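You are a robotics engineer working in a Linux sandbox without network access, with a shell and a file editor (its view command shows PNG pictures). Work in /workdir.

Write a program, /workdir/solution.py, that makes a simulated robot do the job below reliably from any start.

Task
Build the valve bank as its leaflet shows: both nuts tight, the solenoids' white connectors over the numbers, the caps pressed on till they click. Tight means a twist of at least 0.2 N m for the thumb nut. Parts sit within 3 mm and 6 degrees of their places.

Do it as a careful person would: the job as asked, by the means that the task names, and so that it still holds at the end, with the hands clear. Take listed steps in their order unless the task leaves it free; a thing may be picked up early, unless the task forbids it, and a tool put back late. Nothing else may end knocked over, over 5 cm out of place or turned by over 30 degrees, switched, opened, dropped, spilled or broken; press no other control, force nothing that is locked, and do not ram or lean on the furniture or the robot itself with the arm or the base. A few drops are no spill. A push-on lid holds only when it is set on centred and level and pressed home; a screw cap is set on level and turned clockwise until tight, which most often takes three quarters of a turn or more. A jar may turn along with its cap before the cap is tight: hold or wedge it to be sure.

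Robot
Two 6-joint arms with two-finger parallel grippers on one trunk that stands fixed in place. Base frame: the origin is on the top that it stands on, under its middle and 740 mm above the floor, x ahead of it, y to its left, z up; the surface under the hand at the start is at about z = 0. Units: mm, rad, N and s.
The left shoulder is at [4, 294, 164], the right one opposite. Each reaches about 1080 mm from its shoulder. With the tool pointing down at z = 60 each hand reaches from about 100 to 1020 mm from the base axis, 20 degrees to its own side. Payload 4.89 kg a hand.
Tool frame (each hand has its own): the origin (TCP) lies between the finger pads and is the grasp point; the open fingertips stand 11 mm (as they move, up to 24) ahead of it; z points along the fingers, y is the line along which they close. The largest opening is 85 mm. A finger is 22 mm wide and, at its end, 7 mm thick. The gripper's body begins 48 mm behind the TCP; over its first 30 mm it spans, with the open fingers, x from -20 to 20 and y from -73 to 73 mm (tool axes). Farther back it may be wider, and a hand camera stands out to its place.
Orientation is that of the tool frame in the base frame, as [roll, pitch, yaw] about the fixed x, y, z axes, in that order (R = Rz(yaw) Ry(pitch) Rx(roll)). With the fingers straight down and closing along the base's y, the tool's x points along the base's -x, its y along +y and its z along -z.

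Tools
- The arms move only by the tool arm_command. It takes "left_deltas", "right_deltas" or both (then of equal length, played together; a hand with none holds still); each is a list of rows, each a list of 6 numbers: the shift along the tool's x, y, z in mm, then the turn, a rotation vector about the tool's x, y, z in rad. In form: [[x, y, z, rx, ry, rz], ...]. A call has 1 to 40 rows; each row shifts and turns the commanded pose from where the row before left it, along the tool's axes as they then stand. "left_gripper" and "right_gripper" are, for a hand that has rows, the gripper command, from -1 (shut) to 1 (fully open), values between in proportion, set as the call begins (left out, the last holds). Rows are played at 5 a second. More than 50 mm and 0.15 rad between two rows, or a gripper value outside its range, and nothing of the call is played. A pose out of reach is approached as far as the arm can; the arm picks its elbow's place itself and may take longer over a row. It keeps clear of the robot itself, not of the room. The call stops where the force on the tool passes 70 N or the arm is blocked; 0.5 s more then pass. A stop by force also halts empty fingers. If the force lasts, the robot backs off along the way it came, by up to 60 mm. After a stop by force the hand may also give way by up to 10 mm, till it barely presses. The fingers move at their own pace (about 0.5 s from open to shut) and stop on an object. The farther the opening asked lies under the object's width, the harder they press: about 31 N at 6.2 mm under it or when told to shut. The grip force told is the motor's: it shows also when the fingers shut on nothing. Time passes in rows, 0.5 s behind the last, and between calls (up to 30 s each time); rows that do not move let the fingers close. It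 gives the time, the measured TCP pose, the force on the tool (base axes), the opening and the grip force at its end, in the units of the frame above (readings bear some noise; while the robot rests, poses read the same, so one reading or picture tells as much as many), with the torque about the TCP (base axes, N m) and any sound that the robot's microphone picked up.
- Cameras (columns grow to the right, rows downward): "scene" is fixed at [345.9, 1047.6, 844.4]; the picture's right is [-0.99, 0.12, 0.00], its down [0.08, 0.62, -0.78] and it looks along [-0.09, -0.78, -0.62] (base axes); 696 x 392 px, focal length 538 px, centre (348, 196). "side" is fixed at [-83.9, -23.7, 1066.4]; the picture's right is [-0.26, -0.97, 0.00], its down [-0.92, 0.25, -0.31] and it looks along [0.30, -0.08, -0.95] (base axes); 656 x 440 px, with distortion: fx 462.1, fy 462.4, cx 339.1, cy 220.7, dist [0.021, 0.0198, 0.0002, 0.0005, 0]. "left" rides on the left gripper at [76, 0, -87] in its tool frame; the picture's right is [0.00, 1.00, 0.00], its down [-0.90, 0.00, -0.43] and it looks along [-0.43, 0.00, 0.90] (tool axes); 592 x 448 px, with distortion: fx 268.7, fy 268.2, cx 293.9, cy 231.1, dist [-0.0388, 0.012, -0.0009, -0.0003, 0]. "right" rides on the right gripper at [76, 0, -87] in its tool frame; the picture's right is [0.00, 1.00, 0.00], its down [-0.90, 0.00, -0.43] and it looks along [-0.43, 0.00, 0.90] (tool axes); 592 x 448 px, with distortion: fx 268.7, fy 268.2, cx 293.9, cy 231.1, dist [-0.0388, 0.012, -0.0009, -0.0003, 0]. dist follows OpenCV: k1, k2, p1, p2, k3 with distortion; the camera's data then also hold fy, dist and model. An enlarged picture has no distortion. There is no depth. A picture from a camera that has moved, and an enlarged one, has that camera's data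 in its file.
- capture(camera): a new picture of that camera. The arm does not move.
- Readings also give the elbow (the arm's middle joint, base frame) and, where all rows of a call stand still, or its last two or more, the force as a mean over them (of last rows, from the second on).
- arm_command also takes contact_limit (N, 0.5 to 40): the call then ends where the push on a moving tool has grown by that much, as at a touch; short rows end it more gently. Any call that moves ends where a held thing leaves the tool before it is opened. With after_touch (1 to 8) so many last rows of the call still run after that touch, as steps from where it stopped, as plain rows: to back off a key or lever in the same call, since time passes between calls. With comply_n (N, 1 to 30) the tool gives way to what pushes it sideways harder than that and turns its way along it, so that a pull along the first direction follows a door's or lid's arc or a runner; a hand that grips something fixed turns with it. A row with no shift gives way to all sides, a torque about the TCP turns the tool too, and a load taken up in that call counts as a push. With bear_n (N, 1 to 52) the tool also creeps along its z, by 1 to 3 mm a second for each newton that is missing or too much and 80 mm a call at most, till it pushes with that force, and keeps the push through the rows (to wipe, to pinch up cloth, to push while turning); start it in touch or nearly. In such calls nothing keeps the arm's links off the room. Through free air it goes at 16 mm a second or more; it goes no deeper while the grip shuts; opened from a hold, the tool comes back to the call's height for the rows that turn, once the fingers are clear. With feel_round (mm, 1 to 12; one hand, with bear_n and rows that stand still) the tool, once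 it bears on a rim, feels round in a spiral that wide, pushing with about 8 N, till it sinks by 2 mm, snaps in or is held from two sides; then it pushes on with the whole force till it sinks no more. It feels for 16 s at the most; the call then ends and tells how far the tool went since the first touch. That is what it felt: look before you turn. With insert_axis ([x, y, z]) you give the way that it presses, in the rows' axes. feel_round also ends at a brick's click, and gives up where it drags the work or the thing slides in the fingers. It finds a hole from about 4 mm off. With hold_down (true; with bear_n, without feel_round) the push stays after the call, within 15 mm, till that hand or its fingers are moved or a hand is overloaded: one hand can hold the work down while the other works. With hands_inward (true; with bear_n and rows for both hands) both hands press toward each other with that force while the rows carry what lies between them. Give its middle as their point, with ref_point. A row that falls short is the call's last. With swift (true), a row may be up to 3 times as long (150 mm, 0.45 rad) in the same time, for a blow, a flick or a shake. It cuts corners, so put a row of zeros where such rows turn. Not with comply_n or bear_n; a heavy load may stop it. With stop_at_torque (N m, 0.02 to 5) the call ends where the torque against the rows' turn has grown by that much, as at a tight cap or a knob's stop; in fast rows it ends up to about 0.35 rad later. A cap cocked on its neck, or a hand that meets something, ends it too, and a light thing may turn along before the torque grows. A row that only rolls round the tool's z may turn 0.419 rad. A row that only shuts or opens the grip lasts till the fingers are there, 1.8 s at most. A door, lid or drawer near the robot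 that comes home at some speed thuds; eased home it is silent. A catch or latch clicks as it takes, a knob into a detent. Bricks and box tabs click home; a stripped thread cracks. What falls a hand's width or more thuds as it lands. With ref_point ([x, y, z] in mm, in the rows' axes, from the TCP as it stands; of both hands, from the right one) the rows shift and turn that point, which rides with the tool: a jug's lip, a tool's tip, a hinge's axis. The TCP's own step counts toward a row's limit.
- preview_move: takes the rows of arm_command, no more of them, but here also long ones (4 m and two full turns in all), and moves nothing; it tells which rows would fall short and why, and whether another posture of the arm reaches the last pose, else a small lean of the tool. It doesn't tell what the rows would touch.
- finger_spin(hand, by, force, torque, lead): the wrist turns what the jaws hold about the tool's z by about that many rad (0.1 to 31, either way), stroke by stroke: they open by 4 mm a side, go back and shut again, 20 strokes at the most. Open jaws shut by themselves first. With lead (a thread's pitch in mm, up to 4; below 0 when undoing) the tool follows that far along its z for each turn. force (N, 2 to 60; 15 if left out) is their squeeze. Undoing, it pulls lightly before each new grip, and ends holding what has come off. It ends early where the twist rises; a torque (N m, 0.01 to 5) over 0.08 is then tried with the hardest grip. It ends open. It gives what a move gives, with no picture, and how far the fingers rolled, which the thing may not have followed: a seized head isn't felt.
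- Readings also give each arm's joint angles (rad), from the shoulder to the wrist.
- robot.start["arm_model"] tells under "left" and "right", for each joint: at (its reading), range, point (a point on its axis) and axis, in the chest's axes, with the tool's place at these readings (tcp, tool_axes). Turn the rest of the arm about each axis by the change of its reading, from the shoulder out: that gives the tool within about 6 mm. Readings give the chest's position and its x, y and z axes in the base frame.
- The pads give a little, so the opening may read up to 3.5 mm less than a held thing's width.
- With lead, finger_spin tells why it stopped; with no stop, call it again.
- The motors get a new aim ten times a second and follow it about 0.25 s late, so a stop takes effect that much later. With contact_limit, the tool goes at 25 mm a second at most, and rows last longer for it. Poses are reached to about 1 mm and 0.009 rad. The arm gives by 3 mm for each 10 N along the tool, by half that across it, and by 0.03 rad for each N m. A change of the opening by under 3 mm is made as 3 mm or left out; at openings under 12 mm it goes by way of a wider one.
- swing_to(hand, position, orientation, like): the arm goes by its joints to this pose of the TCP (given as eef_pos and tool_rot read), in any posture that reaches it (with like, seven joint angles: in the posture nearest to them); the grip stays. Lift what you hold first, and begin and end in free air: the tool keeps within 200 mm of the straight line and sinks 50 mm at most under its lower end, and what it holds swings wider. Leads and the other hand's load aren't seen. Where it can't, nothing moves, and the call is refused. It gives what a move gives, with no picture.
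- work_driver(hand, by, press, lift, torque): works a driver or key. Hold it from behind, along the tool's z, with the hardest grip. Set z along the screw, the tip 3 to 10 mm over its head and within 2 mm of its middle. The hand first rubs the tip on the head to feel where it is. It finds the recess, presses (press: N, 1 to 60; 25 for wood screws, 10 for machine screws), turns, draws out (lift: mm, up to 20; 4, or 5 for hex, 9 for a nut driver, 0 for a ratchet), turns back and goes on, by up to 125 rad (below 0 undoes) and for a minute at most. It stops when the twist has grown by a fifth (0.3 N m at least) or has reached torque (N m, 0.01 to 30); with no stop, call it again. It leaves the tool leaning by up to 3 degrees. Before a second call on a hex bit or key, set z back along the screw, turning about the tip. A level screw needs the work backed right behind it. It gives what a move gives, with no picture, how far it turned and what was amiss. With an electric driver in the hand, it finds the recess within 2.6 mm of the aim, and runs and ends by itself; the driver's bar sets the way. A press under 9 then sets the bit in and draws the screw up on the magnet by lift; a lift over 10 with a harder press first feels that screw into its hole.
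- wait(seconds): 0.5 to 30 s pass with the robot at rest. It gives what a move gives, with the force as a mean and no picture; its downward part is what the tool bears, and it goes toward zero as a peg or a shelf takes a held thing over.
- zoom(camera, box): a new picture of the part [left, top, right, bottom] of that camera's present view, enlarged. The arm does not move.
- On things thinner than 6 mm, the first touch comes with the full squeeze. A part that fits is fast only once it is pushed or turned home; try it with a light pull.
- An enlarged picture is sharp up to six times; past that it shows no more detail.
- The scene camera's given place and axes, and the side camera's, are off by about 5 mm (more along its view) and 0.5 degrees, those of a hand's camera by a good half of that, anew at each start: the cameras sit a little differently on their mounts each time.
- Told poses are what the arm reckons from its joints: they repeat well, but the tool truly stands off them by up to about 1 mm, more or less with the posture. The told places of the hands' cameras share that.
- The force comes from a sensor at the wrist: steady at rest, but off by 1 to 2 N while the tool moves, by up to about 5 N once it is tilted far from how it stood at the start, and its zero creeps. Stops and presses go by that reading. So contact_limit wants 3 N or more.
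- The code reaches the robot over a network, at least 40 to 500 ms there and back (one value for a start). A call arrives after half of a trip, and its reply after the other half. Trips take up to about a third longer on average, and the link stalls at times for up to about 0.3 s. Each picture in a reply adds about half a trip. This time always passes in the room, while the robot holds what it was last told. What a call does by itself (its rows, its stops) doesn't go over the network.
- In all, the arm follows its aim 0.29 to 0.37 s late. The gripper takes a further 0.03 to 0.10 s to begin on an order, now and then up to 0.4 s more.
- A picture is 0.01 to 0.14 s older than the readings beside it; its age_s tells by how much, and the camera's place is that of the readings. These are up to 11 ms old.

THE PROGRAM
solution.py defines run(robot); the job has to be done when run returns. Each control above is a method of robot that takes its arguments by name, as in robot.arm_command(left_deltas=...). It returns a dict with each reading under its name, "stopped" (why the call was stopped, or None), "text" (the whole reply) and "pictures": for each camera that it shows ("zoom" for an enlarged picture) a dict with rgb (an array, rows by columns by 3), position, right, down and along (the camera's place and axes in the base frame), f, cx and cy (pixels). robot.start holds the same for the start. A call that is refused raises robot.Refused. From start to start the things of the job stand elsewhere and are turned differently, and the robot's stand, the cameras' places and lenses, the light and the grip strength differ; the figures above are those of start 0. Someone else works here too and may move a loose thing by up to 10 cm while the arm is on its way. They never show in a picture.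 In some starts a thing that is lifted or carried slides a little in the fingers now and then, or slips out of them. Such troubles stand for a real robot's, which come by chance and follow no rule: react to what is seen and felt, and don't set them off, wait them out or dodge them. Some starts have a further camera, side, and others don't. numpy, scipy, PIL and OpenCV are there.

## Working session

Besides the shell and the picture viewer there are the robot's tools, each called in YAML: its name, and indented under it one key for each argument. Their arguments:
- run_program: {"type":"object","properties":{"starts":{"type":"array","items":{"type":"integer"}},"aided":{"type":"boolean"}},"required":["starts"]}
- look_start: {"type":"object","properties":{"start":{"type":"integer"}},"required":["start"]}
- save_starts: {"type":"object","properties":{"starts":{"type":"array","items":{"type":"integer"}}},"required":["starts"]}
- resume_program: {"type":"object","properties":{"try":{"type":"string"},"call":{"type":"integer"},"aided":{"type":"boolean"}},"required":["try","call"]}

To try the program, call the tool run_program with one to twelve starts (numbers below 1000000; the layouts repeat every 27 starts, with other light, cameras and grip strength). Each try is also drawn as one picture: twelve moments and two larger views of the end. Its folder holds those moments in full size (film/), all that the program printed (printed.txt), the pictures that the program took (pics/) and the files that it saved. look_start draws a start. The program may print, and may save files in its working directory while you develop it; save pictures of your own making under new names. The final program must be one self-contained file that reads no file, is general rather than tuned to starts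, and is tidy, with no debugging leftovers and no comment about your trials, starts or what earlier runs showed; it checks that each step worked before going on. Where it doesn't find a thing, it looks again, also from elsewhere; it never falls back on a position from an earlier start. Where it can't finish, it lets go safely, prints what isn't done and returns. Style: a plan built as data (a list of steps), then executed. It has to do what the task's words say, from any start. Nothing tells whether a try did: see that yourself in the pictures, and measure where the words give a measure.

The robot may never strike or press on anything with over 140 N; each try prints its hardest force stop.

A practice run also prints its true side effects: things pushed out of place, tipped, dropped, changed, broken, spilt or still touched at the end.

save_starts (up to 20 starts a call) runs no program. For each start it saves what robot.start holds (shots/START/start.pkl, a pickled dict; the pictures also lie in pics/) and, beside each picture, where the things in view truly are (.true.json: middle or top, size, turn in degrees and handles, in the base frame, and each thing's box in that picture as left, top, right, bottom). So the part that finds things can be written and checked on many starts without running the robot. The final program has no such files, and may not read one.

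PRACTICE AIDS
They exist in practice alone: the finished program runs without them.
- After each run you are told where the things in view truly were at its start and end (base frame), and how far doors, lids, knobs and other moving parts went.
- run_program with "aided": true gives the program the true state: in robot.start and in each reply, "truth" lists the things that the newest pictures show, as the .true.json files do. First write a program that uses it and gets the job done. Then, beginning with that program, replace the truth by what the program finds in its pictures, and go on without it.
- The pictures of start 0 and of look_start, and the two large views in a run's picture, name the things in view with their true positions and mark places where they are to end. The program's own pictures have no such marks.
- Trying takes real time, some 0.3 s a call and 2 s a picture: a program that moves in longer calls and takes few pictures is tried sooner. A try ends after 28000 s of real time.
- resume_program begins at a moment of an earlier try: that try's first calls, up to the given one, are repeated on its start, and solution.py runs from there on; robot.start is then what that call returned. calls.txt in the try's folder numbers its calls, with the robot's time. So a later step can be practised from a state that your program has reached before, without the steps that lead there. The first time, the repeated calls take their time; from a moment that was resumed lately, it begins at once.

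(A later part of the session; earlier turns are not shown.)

```bash
cd /workdir; cat src/h_chart.py
```

```text
# ---------------------------------------------------------------- finding things

# Hues (degrees) once the bench's own colour is divided out.
HUES = {'red': (-20, 15), 'tan': (15, 36.5), 'brass': (36.5, 46.7), 'yellow': (46.7, 65),
        'green': (110, 165), 'blue': (218, 255)}
# A gleam can make brass look yellow, and the reverse.
KINDRED = {'brass': ('brass', 'yellow'), 'yellow': ('brass', 'yellow')}
LEAST_SATURATION, BLACK_LEVEL = 0.3, 0.5
CHART_CELLS, LEAST_MERIT, SURE_MERIT, PROPPED_DOUBT = 800, 0.7, 1.2, 0.22
Guess = namedtuple('Guess', 'agreed area pose')
agreed = attrgetter('agreed')


def kindred(colour):
    return KINDRED.get(colour, (colour,))


def disc(radius):
    size = 2 * int(round(radius)) + 1
    return cv2.getStructuringElement(cv2.MORPH_ELLIPSE, (size, size))


def fill(canvas, cells, value):
    corners = cv2.convexHull(np.clip(cells * 16, -1e6, 1e6).astype(np.int32))
    cv2.fillConvexPoly(canvas, corners, value, shift=4)


class Chart:
    """A picture laid flat on the bench, with a mask for each colour.

    The colours of the view's screens, the things already known, are left out of the masks.
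    `blind` marks where they, or the picture's border, may hide something.
    """

    def __init__(self, view, bench, white=None):
        self.view, self.eye = view, view.eye
        middle = view.on_level(view.size / 2, 0)
        self.cell = 0.9 * norm(middle - self.eye) / view.focal[0]
        self.origin = middle[:2] - self.cell * CHART_CELLS / 2
        steps = np.arange(CHART_CELLS) * self.cell
        self.x, self.y = np.meshgrid(self.origin[0] + steps, self.origin[1] + steps)
        pixels = view.project(np.dstack([self.x, self.y, 0 * self.x]))
        outside = ~view.inside(pixels)
        self.blind = outside | self.shadow(view.screens, 2)
        bare = (~self.blind & (bench[0, 0] < self.x) & (self.x < bench[1, 0])
                & (bench[0, 1] < self.y) & (self.y < bench[1, 1]))
        rgb = view.sample(pixels) + 6
        if white is None:
            white = np.median(rgb[bare] if bare.sum() > 500 else rgb[~outside], axis=0)
        self.white = white
        hue, saturation, self.light = cv2.split(cv2.cvtColor(rgb / white, cv2.COLOR_RGB2HSV))
        hue = (hue + 30) % 360 - 30
        self.masks = {colour: (low < hue) & (hue <= high) & (saturation > LEAST_SATURATION) & ~outside
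                      for colour, (low, high) in HUES.items()}
        # Black plastic is a little bluer than the bench, a shadow a little warmer.
        bluish = (rgb[..., 2] / white[2]) / (rgb[..., 1] / white[1]) - 1
        self.masks['black'] = (self.light < BLACK_LEVEL + np.minimum(1.5 * bluish, 0.1)) & (saturation < 0.4) & bare
        self.erase(view.screens)

    def erase(self, things):
        """Takes the things' colours out of the masks."""
        self.agreements = {}
        for colour, mask in self.masks.items():
            mask &= ~self.shadow(things, 4, None if colour == 'black' else ('any', *kindred(colour)))

    def mask(self, colours):
        return np.any([self.masks[colour] for colour in colours], axis=0)

    def cells(self, points):
        """Where points show in the chart."""
        reach = self.eye[2] / np.maximum(self.eye[2] - points[..., 2:], 1.0)
        return (self.eye[:2] + (points[..., :2] - self.eye[:2]) * reach - self.origin) / self.cell

    def point(self, cell, z):
        """The point at height z that shows in a cell."""
        out = self.origin + np.asarray(cell) * self.cell - self.eye[:2]
        return np.r_[self.eye[:2] + out * (1 - z / self.eye[2]), z]

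    def shadow(self, things, margin, colours=None):
        """The cells that the things' solids, or those of some colours, cover."""
        canvas = np.zeros((CHART_CELLS, CHART_CELLS), np.uint8)
        for shape, pose in things:
            for solid, hull in zip(shape.solids, shape.hulls):
                points = apply(pose, hull)
                if (colours is None or solid.colour in colours) and points[:, 2].min() < self.eye[2]:
                    fill(canvas, self.cells(points), 1)
        return cv2.dilate(canvas, disc(margin / self.cell)) > 0

    def blobs(self, colours, width, least_area):
        """The middle cells of the patches of some colours that are so wide, the largest first."""
        mask = cv2.morphologyEx(self.mask(colours).astype(np.uint8), cv2.MORPH_OPEN,
                                disc(width / 2 / self.cell))
        _, _, stats, middles = cv2.connectedComponentsWithStats(mask)
        areas = stats[1:, cv2.CC_STAT_AREA] * self.cell ** 2
        return [middles[k + 1] for k in np.argsort(-areas) if areas[k] > least_area]

    def has(self, colours, cell):
        """Whether the masks of some colours still have something round a cell."""
        (left, top), (right, bottom) = (np.maximum(cell + way * 8 / self.cell, 0).astype(int) for way in (-1, 1))
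        return self.mask(colours)[top:bottom, left:right].mean() > 0.2

    def agreement(self, colour):
        """What each cell says for a solid of a colour; for a grey one it can only speak against."""
        if colour not in self.agreements:
            if colour in self.masks:
                covered = self.blind | self.mask(self.masks)
                votes = np.select([self.masks[colour], self.mask(kindred(colour)), covered], [1, 0.4, -0.2], -1)
            else:
                votes = -0.5 * self.mask(HUES)
            self.agreements[colour] = votes.astype(np.float32)
        return self.agreements[colour]

    def match(self, shape, pose, reach):
        """Slides a shape over the bench to where its colours agree best with the chart.

        `agreed` is the area (mm2) that agrees less that which doesn't, `area` its coloured area.
        """
        hulls = [self.cells(apply(pose, hull)) for hull in shape.hulls]
        low, high = np.vstack(hulls).min(0), np.vstack(hulls).max(0)
        slack = int(reach / self.cell) + 1
        low, high = np.floor(low).astype(int), np.ceil(high).astype(int) + 1
        if (high - low).max() > 2 * CHART_CELLS:
            return Guess(0.0, 1.0, pose)
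        drawn = np.zeros((high - low)[::-1], np.uint8)
        colours = [solid.colour for solid in shape.solids]
        for index in shape.far_to_near(apply(inverse(pose), self.eye)):
            fill(drawn, hulls[index] - low, colours.index(colours[index]) + 1)
        scores = sum(cv2.matchTemplate(window(self.agreement(colour), low - slack, high + slack),
                                       (drawn == colours.index(colour) + 1).astype(np.float32),
                                       cv2.TM_CCORR) for colour in set(colours))
        _, best, _, place = cv2.minMaxLoc(scores)
        z = apply(pose, shape.middle)[2]
        slide = (np.array(place) - slack) * self.cell * (1 - z / self.eye[2])
        coloured = np.isin(drawn, [k + 1 for k, colour in enumerate(colours) if colour in self.masks])
        return Guess(best * self.cell ** 2, (coloured.sum() + 1) * self.cell ** 2, shift(*slide) @ pose)

    def shows(self, shape, pose):
        """Near 1 where the shape's colours are there, near -1 where they are seen to be missing."""
        guess = self.match(shape, pose, 3)
        return guess.agreed / guess.area

    def placed(self, shape, pose, colour, cell):
        """The pose, shifted over the bench till the shape's solids of a colour show in a cell."""
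        points = np.vstack([hull for solid, hull in zip(shape.solids, shape.hulls)
                            if solid.colour == colour])
        anchor = apply(pose, (points.min(0) + points.max(0)) / 2)
        return shift(*(self.point(cell, anchor[2]) - anchor)) @ pose


def window(image, low, high):
    """A part of an image, which may reach over its border."""
    return cv2.warpAffine(image, np.float32([[1, 0, -low[0]], [0, 1, -low[1]]]), tuple(map(int, high - low)),
                          flags=cv2.INTER_NEAREST, borderValue=-0.2)


def best_supported(fits):
    """Of fits of a large shape, the pose that the pictures bear out best; None if none will do."""
    fits = [(fit.support, pose) for pose, fit in fits if fit.support > 0.5 and fit.count > 150]
    return max(fits, key=lambda each: each[0])[1] if fits else None


def find_manifold(charts):
    """The manifold's pose, perhaps end for end; None if it doesn't show."""
    fits = []
    for chart in charts:
        ahead = shift(*chart.view.on_level(chart.view.size * [0.5, 0.35], 0))
        pose = max((chart.match(MANIFOLD, ahead @ turn(z=yaw), 300)
                    for yaw in np.arange(60) * PI / 60), key=agreed).pose
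        guess = max((chart.match(MANIFOLD, pose @ turn(z=yaw), 20) for yaw in (-0.025, 0, 0.025)),
                    key=agreed)
        fits.append(refine([chart.view], MANIFOLD, guess.pose, (8, 8, 0, 0, 0, 0.05), (8, 6, 4)))
    return best_supported(fits)


def right_way_round(charts, pose):
    """Of the manifold's two ways round, that which has its silencer and ports where they show."""
    def shown(way):
        return sum((chart.masks[colour] & chart.shadow([(FITTINGS, way)], 1, [colour])).sum()
                   for chart in charts for colour in ('brass', 'blue'))

    return max((pose, pose @ turn(z=PI)), key=shown)


def lights_at(charts, points):
    """How light the charts show rows of points; masked where they don't show them."""
    lights = []
    for chart in charts:
        column, row = np.clip(chart.cells(points), 0, CHART_CELLS - 1).astype(int).transpose(2, 0, 1)
        lights.append(np.ma.masked_array(chart.light[row, column], chart.blind[row, column]))
    return np.ma.hstack(lights)


def find_leaflet(charts):
    """The leaflet's pose, found by its yellow cap and its dark view from above; or None."""
    panel = apply(ABOVE_PANEL, [[x, y, 0] for x in range(-120, 121, 30) for y in (-30, 0, 30)])
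    paper = apply(ABOVE_PANEL, [[x, y, 0] for x in range(-120, 121, 30) for y in (-90, 90)])
    fits = []
    for chart in charts:
        for cell in chart.blobs(['yellow'], 8, 400):
            poses = [chart.placed(LEAFLET, turn(z=yaw) @ LEAFLET_SLOPE, 'yellow', cell)
                     for yaw in np.linspace(-0.8, 0.8, 81) - PI / 2]
            dark, light = (lights_at(charts, np.array([apply(pose, points) for pose in poses]))
                           for points in (panel, paper))
            contrast = (light.mean(1) - 2 * light.std(1) - dark.mean(1)).filled(-1)
            fits.append(refine([each.view for each in charts], LEAFLET, poses[contrast.argmax()],
                               (8, 8, 0, 0, 0, 0.05), (12, 8, 6, 4)))
    return best_supported(fits)


def solenoid_order(view, sheet, white):
    """The solenoids that a picture of the leaflet shows at the stations; None if it is unclear."""
    square = np.dstack([*np.meshgrid(np.arange(-18.0, 19), np.arange(-15.0, 16)), np.zeros((31, 37))])
    order = []
    for x in STATIONS:
        rgb = view.sample(view.project(apply(sheet @ ABOVE_PANEL @ shift(x), square))) + 6
        hue, saturation, _ = cv2.split(cv2.cvtColor(rgb / white, cv2.COLOR_RGB2HSV))
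        hue = (hue + 30) % 360 - 30
        shares = {colour: np.mean((HUES[colour][0] < hue) & (hue <= HUES[colour][1])
                                  & (saturation > LEAST_SATURATION)) for colour in ('red', 'green')}
        colour = max(shares, key=shares.get) if max(shares.values()) > 0.15 else 'black'
        order += [kind for kind in SOLENOIDS if kind.colour == colour]
    return order if len(set(order)) == len(SOLENOIDS) else None


def find_cartons(charts):
    """How far ahead the row of cartons begins; None if it doesn't show."""
    fronts = []
    for chart in charts:
        card = (chart.masks['tan'] | chart.masks['brass']).astype(np.uint8)
        wide = cv2.morphologyEx(card, cv2.MORPH_OPEN, np.ones((int(90 / chart.cell),) * 2, np.uint8))
        wide = cv2.dilate(wide, np.ones((1, int(200 / chart.cell)), np.uint8))
        strip = cv2.morphologyEx(card, cv2.MORPH_OPEN, np.ones((int(40 / chart.cell), 1), np.uint8))
        _, labels = cv2.connectedComponents(strip)
        cartons = np.isin(labels, labels[(wide & strip) > 0])
        fronts += list(chart.x[0, cartons.argmax(1)[cartons.any(1)]])
    return np.percentile(fronts, 20) if fronts else None


def find_wall(charts, span):
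    """Where, to the robot's right, the light bench ends at a dark wall; None if it doesn't show."""
    sides = np.arange(-450.0, -900.0, -4.0)
    points = np.dstack([*np.meshgrid(np.linspace(*span, 30), sides), np.zeros((len(sides), 30))])
    light = np.ma.log(np.ma.median(lights_at(charts, points), axis=1))
    drops = (light[:-2] - light[2:]).filled(0)
    return sides[drops.argmax() + 1] if drops.max() > 0.15 else None


def rest_poses(kind, attitude):
    """The poses in which a kind of thing rests on the origin, turned all the way round."""
    spins = len(kind.alike(attitude))
    count = 1 if spins == ROUND else 24
    return [turn(z=2 * PI / spins * k / count) @ kind.resting(attitude) for k in range(count)]


def edge_evidence(view, shape, pose):
    """The length (mm) of a shape's edges that a picture shows, less that which it lacks."""
    _, pixels, normals = outline(view, shape, inverse(view.pose) @ pose)
    if len(pixels) == 0:
        return 0.0
    scale = view.scale(apply(pose, shape.middle))
    gaps, strengths = nearest_edges(view, pixels, normals, 2 * scale)
    there = np.clip(strengths / view.grain / 4 - 0.5, 0, 1) * (np.abs(gaps) < max(scale, 1.2))
    return (there - 0.55).sum() * shape.spacing


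def propped_poses(shape, pose):
    """A resting pose with each of its sides raised in turn, as when it leans on something."""
    flat = max(pose[:2, :3].T, key=norm)
    for way in np.array([[*flat, 0], [-flat[1], flat[0], 0]]):
        span = np.ptp(apply(pose, shape.corners) @ way)
        for rise in (-24, -9, 9, 24):
            yield shape.moved(pose, np.r_[0, 0, 0, np.cross(way, UP) * np.arctan(rise / span)])


def identify(chart, cell, options):
    """The part that best explains a patch of colour, of the (kind, level) options; or None."""
    guesses = []
    for kind, level in options:
        for attitude in kind.attitudes:
            poses = [chart.placed(kind.shape, shift(z=level) @ pose, kind.colour, cell)
                     for pose in rest_poses(kind, attitude)]
            matches = [chart.match(kind.shape, pose, 6 + kind.shape.radius / 3) for pose in poses]
            around = [each.agreed for each in matches]
            peaks = (around >= np.roll(around, 1)) & (around >= np.roll(around, -1))
            guesses += [(guess, kind) for guess in itertools.compress(matches, peaks)]
    guesses.sort(key=lambda each: -each[0].agreed)
    most = guesses[0][0].agreed

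    def judged(kind, pose, tilt):
        pose, _ = refine([chart.view], kind.shape, pose, (3, 3, 0, tilt, tilt, 0.15), (3, 2, 1.5, 1))
        guess = chart.match(kind.shape, pose, 0)
        edges = edge_evidence(chart.view, kind.shape, pose) / np.sqrt(most) / 10
        bias = -PROPPED_DOUBT if tilt else 0.04 * stands(pose)
        return guess.agreed / most + edges + bias, Part(kind, kind.plain(pose), guess.agreed / guess.area + edges)

    found = sorted((judged(kind, guess.pose, 0) for guess, kind in guesses[:20]
                    if guess.agreed > max(0.6 * most, 0.2 * guess.area)), key=itemgetter(0), reverse=True)
    if found and found[0][1].merit < SURE_MERIT:
        found += [judged(part.kind, chart.match(part.kind.shape, pose, 12).pose, 0.15) for _, part in found[:3]
                  for pose in propped_poses(part.kind.shape, part.pose) if part.kind.pinches]
    best = max(found, key=itemgetter(0))[1] if found else None
    return best if best and best.merit > LEAST_MERIT else None


def circle_contrast(view, pose, radius):
    """How clearly a picture shows a circle about a pose's origin, at both ends of its diameters."""
    outward = ring(1, 0, 0, 0, 160)[0]
    centres = np.array(list(itertools.product(*[np.linspace(-1.5, 1.5, 13)] * 2, [0])))[:, None]
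    inner, outer = (np.sqrt(view.sample(view.project(apply(pose, centres + each * outward))) + 8)
                    for each in (radius - 0.3, radius + 0.5))
    sectors = norm((inner - outer).reshape(len(centres), 2, -1, 8, 3).mean(3))
    return np.percentile(sectors.min(1), 65, axis=1).max()
```

```bash
cd /workdir; cat src/i_bench.py
```

```text
# ---------------------------------------------------------------- the bench

START_HEIGHT, SURVEY_HEIGHT, CRUISE_HEIGHT = 340.0, 430.0, 100.0
REAR, LEFT_END, MOST_SLANT = -330.0, 700.0, 0.85
MAST = [(MAST_FOOT, np.eye(4)), rod_between(MAST_POLE[0][0], MAST_POLE[1][0], 25)]


class Bench:
    """What is known of the bench. Of the two arms `arm` works, while `idle` stands parked."""

    def __init__(self, arm, idle):
        self.arm, self.idle = arm, idle
        self.top = np.array([[-45.0, -520.0], [400.0, LEFT_END]])
        self.bounds = np.array([[REAR, -515.0], [700.0, LEFT_END]])
        self.manifold = self.leaflet = self.hold = self.open_seat = None
        self.floor = START_HEIGHT - 40
        self.furniture, self.loose, self.fitted, self.failures = [], [], [], []
        self.leeway = 0.0

    def things(self, but=None):
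        """All that stands on the bench, as shapes with their poses."""
        fixed = [] if self.manifold is None else [(MANIFOLD, self.manifold), (FITTINGS, self.manifold)]
        return (self.furniture + [thing for thing in fixed if thing[0] is not but]
                + [part.thing for part in self.fitted + self.loose if part is not but])

    def screens(self, but=None):
        return MAST + arm_screens(self.idle.side, self.idle.joints) + self.things(but)

    def room(self, arm, opening, but=None, slack=0.0, **options):
        other = self.idle.joints if arm is self.arm else PARKED
        return Room(arm.side, other, self.things(but), self.bounds, opening, slack=self.leeway + slack, **options)

    def travel(self, goal, opening=None):
        """Takes the working hand to a pose, high over the loose things."""
        load = self.hold and apply(self.hold.held, self.hold.kind.shape.skin)
        width = max(self.arm.opening, opening or 0)
        room = self.room(self.arm, width, load=load, floor=self.floor, finger_margin=10, body_margin=15)
        self.arm.travel(goal, room, opening)

    @contextmanager
    def trying(self, tool):
        """Remembers a pose of the hand if work there goes wrong, so that others are preferred."""
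        try:
            yield
        except Trouble:
            self.failures.append((self.arm, tool))
            raise

    def swap(self):
        """Parks the working arm, so that the other one can work."""
        self.travel(forward(self.arm.side, PARKED)[0][0])
        self.arm, self.idle = self.idle, self.arm

    def look(self, points=None, but=None):
        view = self.arm.look(points)
        view.screens += self.screens(but)
        return view

    def reaches(self, pose):
        """Takes the open hand to a pose, if it can get there."""
        try:
            if np.isfinite(self.room(self.arm, FULL_OPENING).crowding([pose])[0]):
                self.travel(pose, FULL_OPENING)
                return True
        except NoRoute:
            pass
        return False

    def views_from(self, poses, but=None):
        """Yields a picture from each of the poses that the hand can get to."""
        return (self.look(but=but) for pose in poses if self.reaches(pose))

    def raise_hands(self):
        for arm in (self.arm, self.idle):
            if arm.pose[2, 3] < START_HEIGHT:
                arm.glide(shift(z=START_HEIGHT - arm.pose[2, 3]) @ arm.aim)
        self.arm, self.idle = self.idle, self.arm
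        self.swap()

    def find_fixtures(self):
        """Finds the manifold, the leaflet, the cartons and the wall."""
        poses = [hand_pose((x, y, SURVEY_HEIGHT), yaw) for x, yaw in ((215, 0), (290, -0.4), (150, 0.3))
                 for y in (230, -20, -270)]
        charts = []
        for view in self.views_from(poses):
            charts.append(Chart(view, self.top))
            if len(charts) >= 3:
                found = find_manifold(charts), find_leaflet(charts), find_cartons(charts)
                if all(each is not None for each in found):
                    break
        else:
            raise Trouble('the manifold, the leaflet or the cartons are nowhere to be seen')
        self.manifold, self.leaflet, front = found
        cartons = Shape([box(CARTON_DEPTH, 2400, 0, CARTON_HEIGHT, 'any', x=CARTON_DEPTH / 2)])
        self.furniture = [(LEAFLET_STAND, self.leaflet), (cartons, shift(x=front - 3))]
        self.top[1, 0], self.bounds[1, 0], self.floor = front, front + CARTON_DEPTH, CRUISE_HEIGHT
        views = [chart.view for chart in charts]
        close = self.calibrate(views)
        for view in views + close:
            view.pose = view.told @ self.arm.mount
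            view.screens = [thing for thing in view.screens if thing[0] is not FITTINGS]
        self.manifold = right_way_round([Chart(view, self.top) for view in close], self.manifold)
        wall = find_wall([Chart(view, self.top) for view in views], (200, front - 20))
        if wall is not None:
            self.top[0, 1] = self.bounds[0, 1] = wall

    def calibrate(self, earlier=()):
        """Finds how the camera sits on the hand from views of the manifold; returns the new ones."""
        x, y = self.manifold[:2, 3]
        poses = [hand_pose((x + 20, y, z), yaw * self.arm.side)
                 for yaw, z in ((0, 330), (-1.9, 215), (-0.6, 185), (0.7, 215))]
        views = list(self.views_from(poses, but=MANIFOLD))

        def manifold(values):
            return self.manifold @ twist([values[0], values[1], 0, 0, 0, values[2]])

        fit = fit_edges([*earlier, *views], MANIFOLD,
                        lambda values, view: inverse(view.told @ twist(values[3:])) @ manifold(values),
                        [10, 10, 0.1, 3, 3, 3, 0.01, 0.01, 0.01], [8, 6, 4, 3, 2, 1.5, 1, 0.7, 0.7])
        if len(views) < 3 or fit.support < 0.6:
            raise Trouble(f'the {self.arm.name} camera does not show the manifold well')
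        self.manifold, self.arm.mount = manifold(fit.values), twist(fit.values[3:])
        return views

    def read_leaflet(self):
        """The solenoids in the order of the stations, as the leaflet's view from above has them."""
        panel = apply(self.leaflet @ ABOVE_PANEL, [[x, y, 0] for x in (-190, 190) for y in (-90, 90)])
        x, y, _ = panel.mean(0)
        poses = [hand_pose((x - back, y + aside, z), -aside / 300, 0.15)
                 for back, z in ((150, 300), (110, 380)) for aside in (60, 160, -60)]
        for view in self.views_from(poses):
            white = Chart(view, self.top).white
            view.screens = self.arm.own_screens(self.arm.pose, FULL_OPENING)
            sheet, _ = refine([view], LEAFLET, self.leaflet, (8, 8, 0, 0, 0, 0.03), (10, 6, 4, 2))
            order = solenoid_order(self.arm.look(panel), sheet, white)
            if order:
                return order
        raise Trouble('the leaflet cannot be read')

    def levels_under(self, chart, cell, kind):
        """The heights of the surfaces on which a thing that shows in a cell may stand."""
        def foot(level):
            return chart.point(cell, level + 12) - 12 * UP

        levels = {0.0, REST_HEIGHT} if kind is BAR else {0.0}
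        for shape, pose in self.things() if kind.spins != 2 else []:
            for solid in shape.solids:
                if isinstance(solid, Box) and solid.colour in ('black', 'steel', 'tan', 'blue'):
                    level = pose[2, 3] + solid.high[2]
                    if stands(pose) and solid_gap(solid, apply(inverse(pose), foot(level))) < 6:
                        levels.add(level)
        seat = self.open_seat.pose[:3, 3]
        if kind is self.open_seat.kind and norm(foot(seat[2]) - seat) < 25:
            levels.add(seat[2])
        return sorted(levels)

    def examine(self, chart, cell, colour):
        """Enlarges what shows at a cell of a chart; the part that it is, or None."""
        kinds = [kind for kind in KINDS if kind.colour in kindred(colour)]
        reach = max(kind.shape.radius for kind in kinds) + 25
        point = chart.point(cell, 12)
        close = Chart(self.look(ring(reach, 12, *point[:2], 8)[0]), self.top, chart.white)
        cells = close.blobs(kindred(colour), 5, 80)
        if not cells:
            return None
        cell = min(cells, key=lambda cell: norm(cell - close.cells(point)))
        return identify(close, cell, [(kind, level) for kind in kinds
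                                      for level in self.levels_under(close, cell, kind)])

    def observe(self):
        """Brings the list of loose things up to date with what the camera sees; returns the chart."""
        known, self.loose = self.loose, []
        chart = Chart(self.look(), self.top)
        self.loose = [part for part in known
                      if chart.view.slant(part.middle) > MOST_SLANT or chart.shows(*part.thing) > -0.5]
        chart.erase([part.thing for part in self.loose])
        for colours in dict.fromkeys(kindred(kind.colour) for kind in KINDS):
            for cell in chart.blobs(colours, 6, 120)[:10]:
                point = chart.point(cell, 12)
                is_on_bench = ((self.top[0] - 60 < point[:2]) & (point[:2] < self.top[1])).all()
                if (is_on_bench and chart.view.slant(point) < MOST_SLANT and chart.has(colours, cell)
                        and any(self.lacks(kind) for kind in KINDS if kind.colour in colours)):
                    part = self.examine(chart, cell, colours[0])
                    if part:
                        chart.erase([each.thing for each in self.note(part)])
        return chart

    def sight(self, part):
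        """Looks afresh at a listed part from near by; returns what is there now, or None."""
        chart = self.observe()
        if part not in self.loose:
            return None
        self.loose.remove(part)
        found = self.examine(chart, chart.cells(part.middle), part.kind.colour)
        if found is None:
            pose, fit = part.refit(self.look(part.frame), 2)
            found = Part(part.kind, pose, part.merit) if fit.support > 0.7 and fit.count > 30 else None
        if found and found.kind.mouth:
            found.pose = self.which_way_up(found, part.pose)
        return found and self.note(found)[0]

    def which_way_up(self, part, expected):
        """The pose of a part that has a mouth, by a close look at the end that faces the camera."""
        toward = self.arm.view_from(self.arm.pose).eye - part.middle
        over = part.kind.turned_over(part.pose, toward)
        if abs(over[:3, 2] @ toward) < 0.72 * norm(toward):
            return over if over[:3, 2] @ expected[:3, 2] > 0.9 else part.pose
        gaping, plain = sorted((part.pose, over), key=lambda pose: pose[:3, 2] @ toward)
        view = self.look(apply(gaping, ring(12, 0, 0, 0, 8)[0]))
        gaping, _ = Part(part.kind, gaping).refit(view, 2)
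        debug('mouth', part, (gaping, plain), toward, view)
        return gaping if circle_contrast(view, gaping, part.kind.mouth) > 0.45 else plain

    def seen_on_seat(self, part):
        """How a part stands on its seat, looked for from several sides; None if it doesn't show."""
        sides = [hand_pose((*part.middle[:2], 200), yaw * self.arm.side) for yaw in (0, -1.4, -0.7)]
        turned = [Part(part.kind, part.pose @ turn(z=2 * PI * k / ROUND)) for k in range(ROUND // part.kind.spins)]
        for _ in itertools.chain([self.arm.pose], filter(self.reaches, sides)):
            view = self.look(part.frame)
            fits = [each.refit(view, 0.7, 3) for each in turned]
            pose, fit = max(fits, key=lambda each: each[1].count * (each[1].support - 0.5))
            debug('confirm', part, pose, fit, view)
            if fit.support > 0.6 and fit.count > 20:
                return Part(part.kind, pose)
        return None

    def note(self, part):
        """Lists a part, in place of what was taken to be there; returns what it has listed."""
        parts = [part]
        if part.kind is BAR and abs(part.pose[2, 3] - REST_HEIGHT) < 1:
            parts.append(Part(BAR_REST, shift(z=-REST_HEIGHT) @ part.pose))
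        for new in parts:
            self.loose = [old for old in self.loose if old.kind.colour not in kindred(new.kind.colour)
                          or norm(old.middle[:2] - new.middle[:2]) > 15] + [new]
        return parts

    def lacks(self, kind):
        return sum(part.kind is kind for part in self.loose + self.fitted) < kind.count

    def spots(self, spacing):
        """A grid of points just over the bench."""
        xs, ys = (np.arange(low + 15, high, spacing) for low, high in self.top.T)
        return np.array([[x, y, 10] for x in xs for y in ys if abs(y - self.manifold[1, 3]) < 600])

    def search(self):
        """Looks the bench over, with one hand and then the other, till all the parts are listed."""
        spots = self.spots(30)
        unseen = 1 / (1 + (norm(spots[:, :2] - self.arm.pose[:2, 3]) / 250) ** 2)
        for is_second in (False, True):
            if is_second:
                self.swap()
            lookouts = self.lookouts(spots)
            for _ in range(min(7, len(lookouts))):
                pose, seen = lookouts.pop(np.argmax([unseen @ seen for _, seen in lookouts]))
                unseen[seen] *= 0.02
                if self.reaches(pose):
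                    self.observe()
                if not any(map(self.lacks, PARTS)):
                    return

    def lookouts(self, spots):
        """Poses high over the bench, each with the spots that show well from it."""
        poses = [hand_pose((x, self.manifold[1, 3] + y, SURVEY_HEIGHT), yaw) for x in (130, 230, 330)
                 for y in range(-420, 421, 140) for yaw in (0, PI / 2, PI, -PI / 2)]
        costs = self.room(self.arm, FULL_OPENING, body_margin=25).crowding(poses)
        lookouts = []
        screens = [thing for thing in self.screens() if thing[0] is not MANIFOLD and thing[0].radius > 60]
        for pose in itertools.compress(poses, costs < 0.3):
            view = self.arm.view_from(pose)
            view.screens += screens
            shown = view.inside(view.project(spots), 25) & ~view.screened(spots)
            lookouts.append((pose, shown & (view.slant(spots) < 0.69)))
        return lookouts

    def free_spots(self, near):
        """A few places, not far from a point, where a part can stand with room all round."""
        spots = self.spots(25)
        posts = [(Shape([Rod(190, 0, 20, 'any')]), shift(*arm_foot(side))) for side in SIDES.values()]
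        gaps = [shape_gap(spots, *thing) for thing in self.things() + posts + MAST]
        gaps += [spots[:, 0] - 60, 500 - np.abs(spots[:, 1] - self.manifold[1, 3])]
        gaps = np.min(gaps, axis=0)
        merits = np.where(gaps > 35, np.minimum(gaps, 80) - 0.03 * norm(spots - near), -np.inf)
        chosen = []
        while len(chosen) < 6 and np.isfinite(merits.max()):
            chosen.append(spots[merits.argmax()] * [1, 1, 0])
            merits[norm(spots - chosen[-1]) < 110] = -np.inf
        return chosen
```

```bash
cd /workdir; cat src/j_grips.py src/k_handling.py
```

```text
# ---------------------------------------------------------------- choosing how to take a part

PINCH_DEPTH, PAD_WIDTH, FINGER_THICKNESS, TIP_CLEARANCE = 5.5, 22.0, 7.0, 1.7
FINGER_ROOM, HOVER_HEIGHT, NEAR_HEIGHT = 10.0, 110.0, 45.0
LEANS = np.arange(-17, 19) * PI / 18
# How far off the pads' middle a part is taken, and by how much the fingers open round it.
ROOMY = [(0, FINGER_ROOM)]
SNUG = list(itertools.product((0, 7, -7), (FINGER_ROOM, 5)))
EASY, FAIR = 10, 18
# A grip's pose is the tool's in the part's frame. A move takes a part from its `place` to its
# seat or, if it has a `goal`, to that pose in the open, from where a later move takes it on.
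Grip = namedtuple('Grip', 'pose width opening cost')
Move = namedtuple('Move', 'cost arm part place grip goal')
cost = attrgetter('cost')


def lean_of(tool):
    """How far the fingers lean from straight down; infinite if that is too far to work so."""
    lean = np.arccos(np.clip(-tool[2, 2], -1, 1))
    return lean if abs(tool[2, 1]) < 0.45 and lean < 1.1 else np.inf


def flips(pose):
    """How many quarter turns a part is from upright."""
    return round(np.arccos(np.clip(pose[2, 2], -1, 1)) / (PI / 2))


def hover(tool):
    """The pose from which the hand comes down along its fingers."""
    return tool @ shift(z=HOVER_HEIGHT / tool[2, 2])


def grips(kind, attitudes, leans, ways):
    """Yields the grips that keep the fingertips off the bench with the part in these attitudes."""
    for pinch, side, lean in itertools.product(kind.pinches, (0, PI), leans):
        tip, half = tip_ahead(pinch.width), pinch.width / 2 + FINGER_THICKNESS
        tips = [[x * PAD_WIDTH / 2, y * half, tip] for x in (-1, 1) for y in (-1, 1)]
        centred = pinch.frame @ hand_pose((0, 0, 0), side, lean) @ shift(z=PINCH_DEPTH - tip)
        leaning = sum(lean_of(attitude @ centred) ** 2 for attitude in attitudes)
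        is_new = side == 0 or lean != 0 or kind.spins == 1
        for aside, room in ways if np.isfinite(leaning) and is_new else []:
            pose = deepest = centred @ shift(x=aside)
            for up in [attitude[2, :3] for attitude in attitudes]:
                lack = (kind.shape.corners @ up).min() + TIP_CLEARANCE - (apply(pose, tips) @ up).min()
                pose = shift(*up * max(lack, 0)) @ pose
            off = (inverse(deepest) @ pose)[:3, 3]
            if -off[2] < 8.5 and abs(aside + off[0]) < 8:
                awkward = 3 * leaning - 0.5 * off[2] + 0.5 * abs(aside) + 0.6 * (FINGER_ROOM - room)
                yield Grip(pose, pinch.width, min(pinch.width + room, FULL_OPENING), pinch.cost + awkward)


def grip_costs(bench, arm, kind, grip, places, part=None, slack=0.0):
    """How crowded it is to hold a part at each of some places, and to carry it to or from there."""
    tools = np.array([place @ grip.pose for place in places]).reshape(-1, 4, 4)
    costs = bench.room(arm, grip.opening, floor=-1, slack=slack).crowding(tools)
    ways = [pose for tool in tools[costs < np.inf]
            for pose in (tool @ shift(z=-35), tool @ shift(z=-70), hover(tool))]
    laden = bench.room(arm, grip.opening, but=part, load=apply(inverse(grip.pose), kind.shape.skin), slack=slack)
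    costs[costs < np.inf] += laden.crowding(ways).reshape(-1, 3).mean(1)
    for failed in [tool for each, tool in bench.failures if each is arm]:
        is_near = (norm(tools[:, :3, 3] - failed[:3, 3]) < 25) & (tools[:, :3, 2] @ failed[:3, 2] > 0.97)
        costs += is_near * (3 + 6 * (tools[:, :3, 0] @ failed[:3, 0] > 0.8))
    return costs


def pick_up(bench, arm, part, grip):
    """The best of the ways round in which a grip can take a part, with the camera on it; as a move."""
    places = part.kind.alike(part.pose)
    eyes = (places @ grip.pose @ shift(z=-NEAR_HEIGHT) @ CAMERA_IN_TOOL)[:, :3, 3]
    camera_sinks = max(-(part.pose @ grip.pose)[2, 0], 0)
    costs = grip.cost + 3 * camera_sinks + grip_costs(bench, arm, part.kind, grip, places, part)
    costs += 8 * MAST_FOOT.hides(eyes, part.middle)
    costs += [0.25 * norm(untwist(inverse(arm.pose) @ place @ grip.pose)[3:]) for place in places]
    return Move(costs.min(), arm, part, places[costs.argmin()], grip, None)


def onto_seat(bench, arm, kind, grip, seat, slack=0.0):
    """The best of the ways round in which a part in a grip can be seated: its cost and its pose.

    A nut needs room for whole turns, and begins where the wrist has a long turn ahead.
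    """
    places = kind.alike(seat)
    costs = grip_costs(bench, arm, kind, grip, places, slack=slack)
    joints = [solve_joints(arm.side, place @ grip.pose) for place in places]
    rolls = np.array([np.nan if each is None else arm.side * each[5] for each in joints])
    if kind is NUT:
        is_free = np.isfinite(costs).sum() >= len(costs) - 2 and np.isfinite(costs[np.abs(rolls) < 2.95]).all()
        costs += 2 * np.nan_to_num(np.abs(rolls - 2.5)) if is_free else np.inf
    else:
        costs += 0.1 * np.nan_to_num(np.abs(rolls))
    return costs.min(), places[costs.argmin()]


def open_places(bench, kind, attitude, near):
    """The poses in which a part can rest that way up on free spots, those on the best spot first."""
    things = bench.things() + MAST
    places = [shift(*spot) @ turn(z=k * PI / 4) @ kind.resting(attitude)
              for spot in bench.free_spots(near) for k in range(8)]
    return [place for place in places
            if min(shape_gap(apply(place, kind.shape.skin), *thing).min() for thing in things) > 12]


def direct_moves(bench, parts, seat, arm):
    """Yields the moves that take one of some standing parts straight to a seat."""
    kind = parts[0].kind
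    for grip in grips(kind, [UPRIGHT], [0.0], ROOMY):
        takes = [pick_up(bench, arm, part, grip) for part in parts if stands(part.pose)]
        if any(np.isfinite(move.cost) for move in takes):
            seating, _ = onto_seat(bench, arm, kind, grip, seat)
            yield from (move._replace(cost=move.cost + seating) for move in takes)


def relay_moves(bench, part, attitude, ways, arm):
    """Yields a few good moves that set a part down in the open, in an attitude."""
    takes = []
    for grip in sorted(grips(part.kind, [part.pose, attitude], LEANS, ways), key=cost):
        if sum(move.cost < grip.cost for move in takes) < 3:
            takes.append(pick_up(bench, arm, part, grip))
    takes = sorted((move for move in takes if np.isfinite(move.cost)), key=cost)[:3]
    goals = open_places(bench, part.kind, attitude, part.middle) if takes else []
    for move in takes:
        costs = move.cost + grip_costs(bench, arm, part.kind, move.grip, goals) + 0.02 * np.arange(len(goals))
        yield from (move._replace(cost=costs[k], goal=goals[k]) for k in np.argsort(costs)[:10])


def relay_rounds(bench, parts, most_flips, ways):
    """The kinds of relay that there are for some parts, those that leave one upright first."""
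    options = [(part, attitude) for part in parts for attitude in part.kind.attitudes
               if flips(attitude) <= most_flips]
    return [partial(relay_moves, bench, part, attitude, ways)
            for part, attitude in sorted(options, key=lambda option: flips(option[1]))]


def sound_move(bench, rounds, seat, limit):
    """From the first round that has one, a move under the cost limit that leads on to the seat."""
    for moves_of in rounds:
        moves = list(moves_of(bench.arm))
        if not any(move.cost < EASY for move in moves):
            moves += [move._replace(cost=move.cost + 3) for move in moves_of(bench.idle)]
        for move in sorted(moves, key=cost)[:15]:
            if move.cost < limit and (move.goal is None or seat is None or leads_on(bench, move, seat, limit)):
                return move
    return None


def leads_on(bench, move, seat, limit):
    """Whether, after a relay, each further move can get the part nearer upright or onto its seat."""
    after, part = copy.copy(bench), Part(move.part.kind, move.part.kind.plain(move.goal))
    after.loose = [part if each is move.part else each for each in bench.loose]
    rounds = [partial(direct_moves, after, [part], seat), *relay_rounds(after, [part], flips(part.pose) - 1, ROOMY)]
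    return sound_move(after, rounds, seat, limit) is not None


def choose_move(bench, kind, seat):
    """The next move toward seating a part of a kind; a neighbour's, if that is in the way."""
    parts = sorted((part for part in bench.loose if part.kind is kind), key=attrgetter('merit'))[::-1]
    if not parts:
        raise Impasse(f'no {kind.name} is to be seen')
    seated = [part for part in parts if norm(part.pose[:3, 3] - seat[:3, 3]) < 20]
    parts = seated or parts[:kind.count - sum(part.kind is kind for part in bench.fitted)]
    points = np.vstack([seat[:3, 3], *(part.corners for part in parts)])
    distances = {other: norm(points - other.middle).min() for other in bench.loose
                 if other.kind.pinches and other not in parts}
    neighbours = [other for other in sorted(distances, key=distances.get) if distances[other] < 90]
    rounds = [partial(direct_moves, bench, parts, seat), *relay_rounds(bench, parts, 2, SNUG)]
    move = (sound_move(bench, rounds, seat, np.inf if seated else FAIR) or sound_move(bench, rounds, seat, np.inf)
            or sound_move(bench, relay_rounds(bench, neighbours, 2, SNUG), None, np.inf))
    if not move:
        raise Impasse(f'neither hand can get at a {kind.name}')
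    return move


# ---------------------------------------------------------------- taking and setting down

TOUCH_FORCE, SLACK = 5.0, 2.5


class Hold:
    """A part in the fingers. `held` is its pose in the tool's frame."""

    def __init__(self, arm, move, place):
        self.arm, self.move, self.kind = arm, move, move.part.kind
        centring = shift(y=-(inverse(arm.pose) @ place @ move.grip.pose)[1, 3])
        self.held = centring @ inverse(arm.pose) @ place
        self.frame = apply(inverse(arm.pose), self.part.frame)
        view = self.look()
        place, fit = self.part.refit(view, 2)
        self.held = inverse(arm.pose) @ place
        self.scale = view.scale(self.part.middle)
        _, pixels, normals = outline(view, self.kind.shape, inverse(view.pose) @ place)
        gaps, strengths = nearest_edges(view, pixels, normals, self.scale)
        crosswise = (np.abs(normals[:, 1]) > 0.7) & (strengths > EDGE_CONTRAST) & (np.abs(gaps) < self.scale)
        self.marks = (pixels + gaps[:, None] * normals)[crosswise], normals[crosswise]
        debug('gripped', self, fit, view)

    @property
    def part(self):
        return Part(self.kind, self.arm.pose @ self.held)

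    @property
    def grip(self):
        """The grip as it has turned out."""
        return self.move.grip._replace(pose=inverse(self.held))

    def look(self):
        return self.arm.look(apply(self.arm.pose, self.frame))

    def has_slid(self):
        """Whether the part's edges have left the places where they showed when it was gripped."""
        view = self.look()
        gaps, strengths = nearest_edges(view, *self.marks, 1.5 * self.scale)
        still = (np.abs(gaps) < 0.5 * self.scale) & (strengths > EDGE_CONTRAST / 2)
        debug('gauge', view, still, gaps / self.scale)
        return still.sum() < 0.5 * len(still)


def grips_part(arm, grip):
    return grip.width - 4 < arm.opening < grip.width + 2.5


def is_threaded(bench):
    """Whether the held part is a nut that stays where it is under a light pull."""
    return bench.hold.kind is NUT and bench.arm.probe(bench.arm.aim @ shift(z=-12), 9, speed=8)


def come_over(bench, tool, opening=None):
    """Takes the hand to where it can come straight down to a pose."""
    bench.travel(hover(tool), opening)
    if not bench.arm.accepts([tool @ shift(z=-back) for back in (70, 35, 0)]):
        raise NoRoute(f'the {bench.arm.name} hand cannot come down there')


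def approach(bench, kind, seat):
    """Brings the open hand over the part to be moved next; returns the move, as seen from there."""
    for _ in range(5):
        if any(map(bench.lacks, PARTS)):
            bench.search()
        seated = bench.lacks(kind) and bench.seen_on_seat(bench.open_seat)
        if seated:
            bench.note(seated)
        move = choose_move(bench, kind, seat)
        if move.arm is not bench.arm:
            bench.swap()
        with bench.trying(move.place @ move.grip.pose):
            come_over(bench, move.place @ move.grip.pose, move.grip.opening)
        part = bench.sight(move.part)
        if part and part.kind is move.part.kind:
            place = min(part.kind.alike(part.pose), key=partial(apart, move.place))
            costs = grip_costs(bench, bench.arm, part.kind, move.grip, [place], part, SLACK)
            if apart(place, move.place) < 15 and np.isfinite(costs[0]):
                return move._replace(part=part, place=place)
        debug('replan', part and part.middle, move.part.middle)
    raise Trouble(f'no {kind.name} is found where it was seen')


def take(bench, move):
    """Comes down over a part, with a last look on the way, and grips it."""
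    arm, grip, part = bench.arm, move.grip, Part(move.part.kind, move.place)
    if arm.probe(part.pose @ grip.pose @ shift(z=-NEAR_HEIGHT), 8):
        raise Trouble(f'something is in the way over the {part.kind.name}')
    view = bench.look(part.frame, but=move.part)
    level, free = part.refit(view, 2), part.refit(view, 3, 6)
    place, fit = free if free[1].support > level[1].support + 0.12 else level
    debug('near', move, place, fit, view)
    bench.loose.remove(move.part)
    if fit.support < 0.55:
        raise Trouble(f'the {part.kind.name} is no longer where it was seen')
    near = place @ grip.pose @ shift(z=-NEAR_HEIGHT)
    arm.glide(near, 50)
    arm.settle(near, within=0.6)
    touched = arm.probe(arm.aim @ shift(z=NEAR_HEIGHT), TOUCH_FORCE)
    if (inverse(near) @ arm.pose)[2, 3] < NEAR_HEIGHT - 8:
        raise Trouble(f'the fingers came down on something at the {part.kind.name}')
    if touched:
        arm.withdraw(1.5)
    arm.grip(0)
    if not grips_part(arm, grip):
        raise Trouble(f'the fingers missed the {part.kind.name}')
    bench.hold = Hold(arm, move, place)


def lift(bench):
    """Draws the hand back along its fingers, till it is high over the bench."""
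    arm = bench.arm
    tips = apply(arm.pose, [0, 0, tip_ahead(arm.opening)])
    lowest = min(tips[2], bench.hold.part.corners[:, 2].min()) if bench.hold else tips[2]
    clear = STEM_TOP + 40 if norm(tips[:2] - bench.manifold[:2, 3]) < 140 else HOVER_HEIGHT
    if lowest < clear - 5:
        arm.withdraw((clear - lowest) / -arm.pose[2, 2])


def let_go(bench):
    bench.arm.grip(bench.hold.grip.opening)
    bench.hold = None


def set_down(bench):
    """Stands the held part where its move was to end, or else on a free spot, or where it was."""
    arm, hold = bench.arm, bench.hold
    goals = [] if hold.move.goal is None else [hold.move.goal]
    spare = open_places(bench, hold.kind, (goals or [UPRIGHT])[0], hold.move.part.middle)
    costs_of = partial(grip_costs, bench, arm, hold.kind, hold.grip)
    costs = np.r_[costs_of(goals, slack=SLACK), costs_of(spare) + 4 + 0.02 * np.arange(len(spare)),
                  costs_of([hold.move.place], slack=SLACK) + 15]
    if not np.isfinite(costs).any():
        raise Impasse(f'there is no room to set the {hold.kind.name} down')
    place = [*goals, *spare, hold.move.place][costs.argmin()]
    tool = place @ hold.grip.pose
    with bench.trying(tool):
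        come_over(bench, tool)
        if not arm.probe(shift(z=10) @ tool, 6):
            arm.probe(shift(z=-8) @ tool, 4, speed=15)
        if hold.kind is BAR:
            arm.bear(10)  # levels it, should it have tipped in the fingers
        if arm.pose[2, 3] - tool[2, 3] > 12:
            bench.furniture.append((Shape([Rod(25, 0, 20, 'grey')]), shift(*place[:2, 3])))
            raise Trouble(f'something is in the way where the {hold.kind.name} was to stand')
    let_go(bench)
    bench.note(Part(hold.kind, hold.kind.plain(place)))
    lift(bench)


def recover(bench):
    """Gets the hand clear after a mishap, and sets down what it still holds."""
    arm = bench.arm
    if bench.hold and (not grips_part(arm, bench.hold.grip) or is_threaded(bench)):
        bench.hold = None
    if not bench.hold and arm.reading('grip_force') > 5:
        arm.grip(arm.opening + FINGER_ROOM)
    lift(bench)
    if bench.hold:
        set_down(bench)
```

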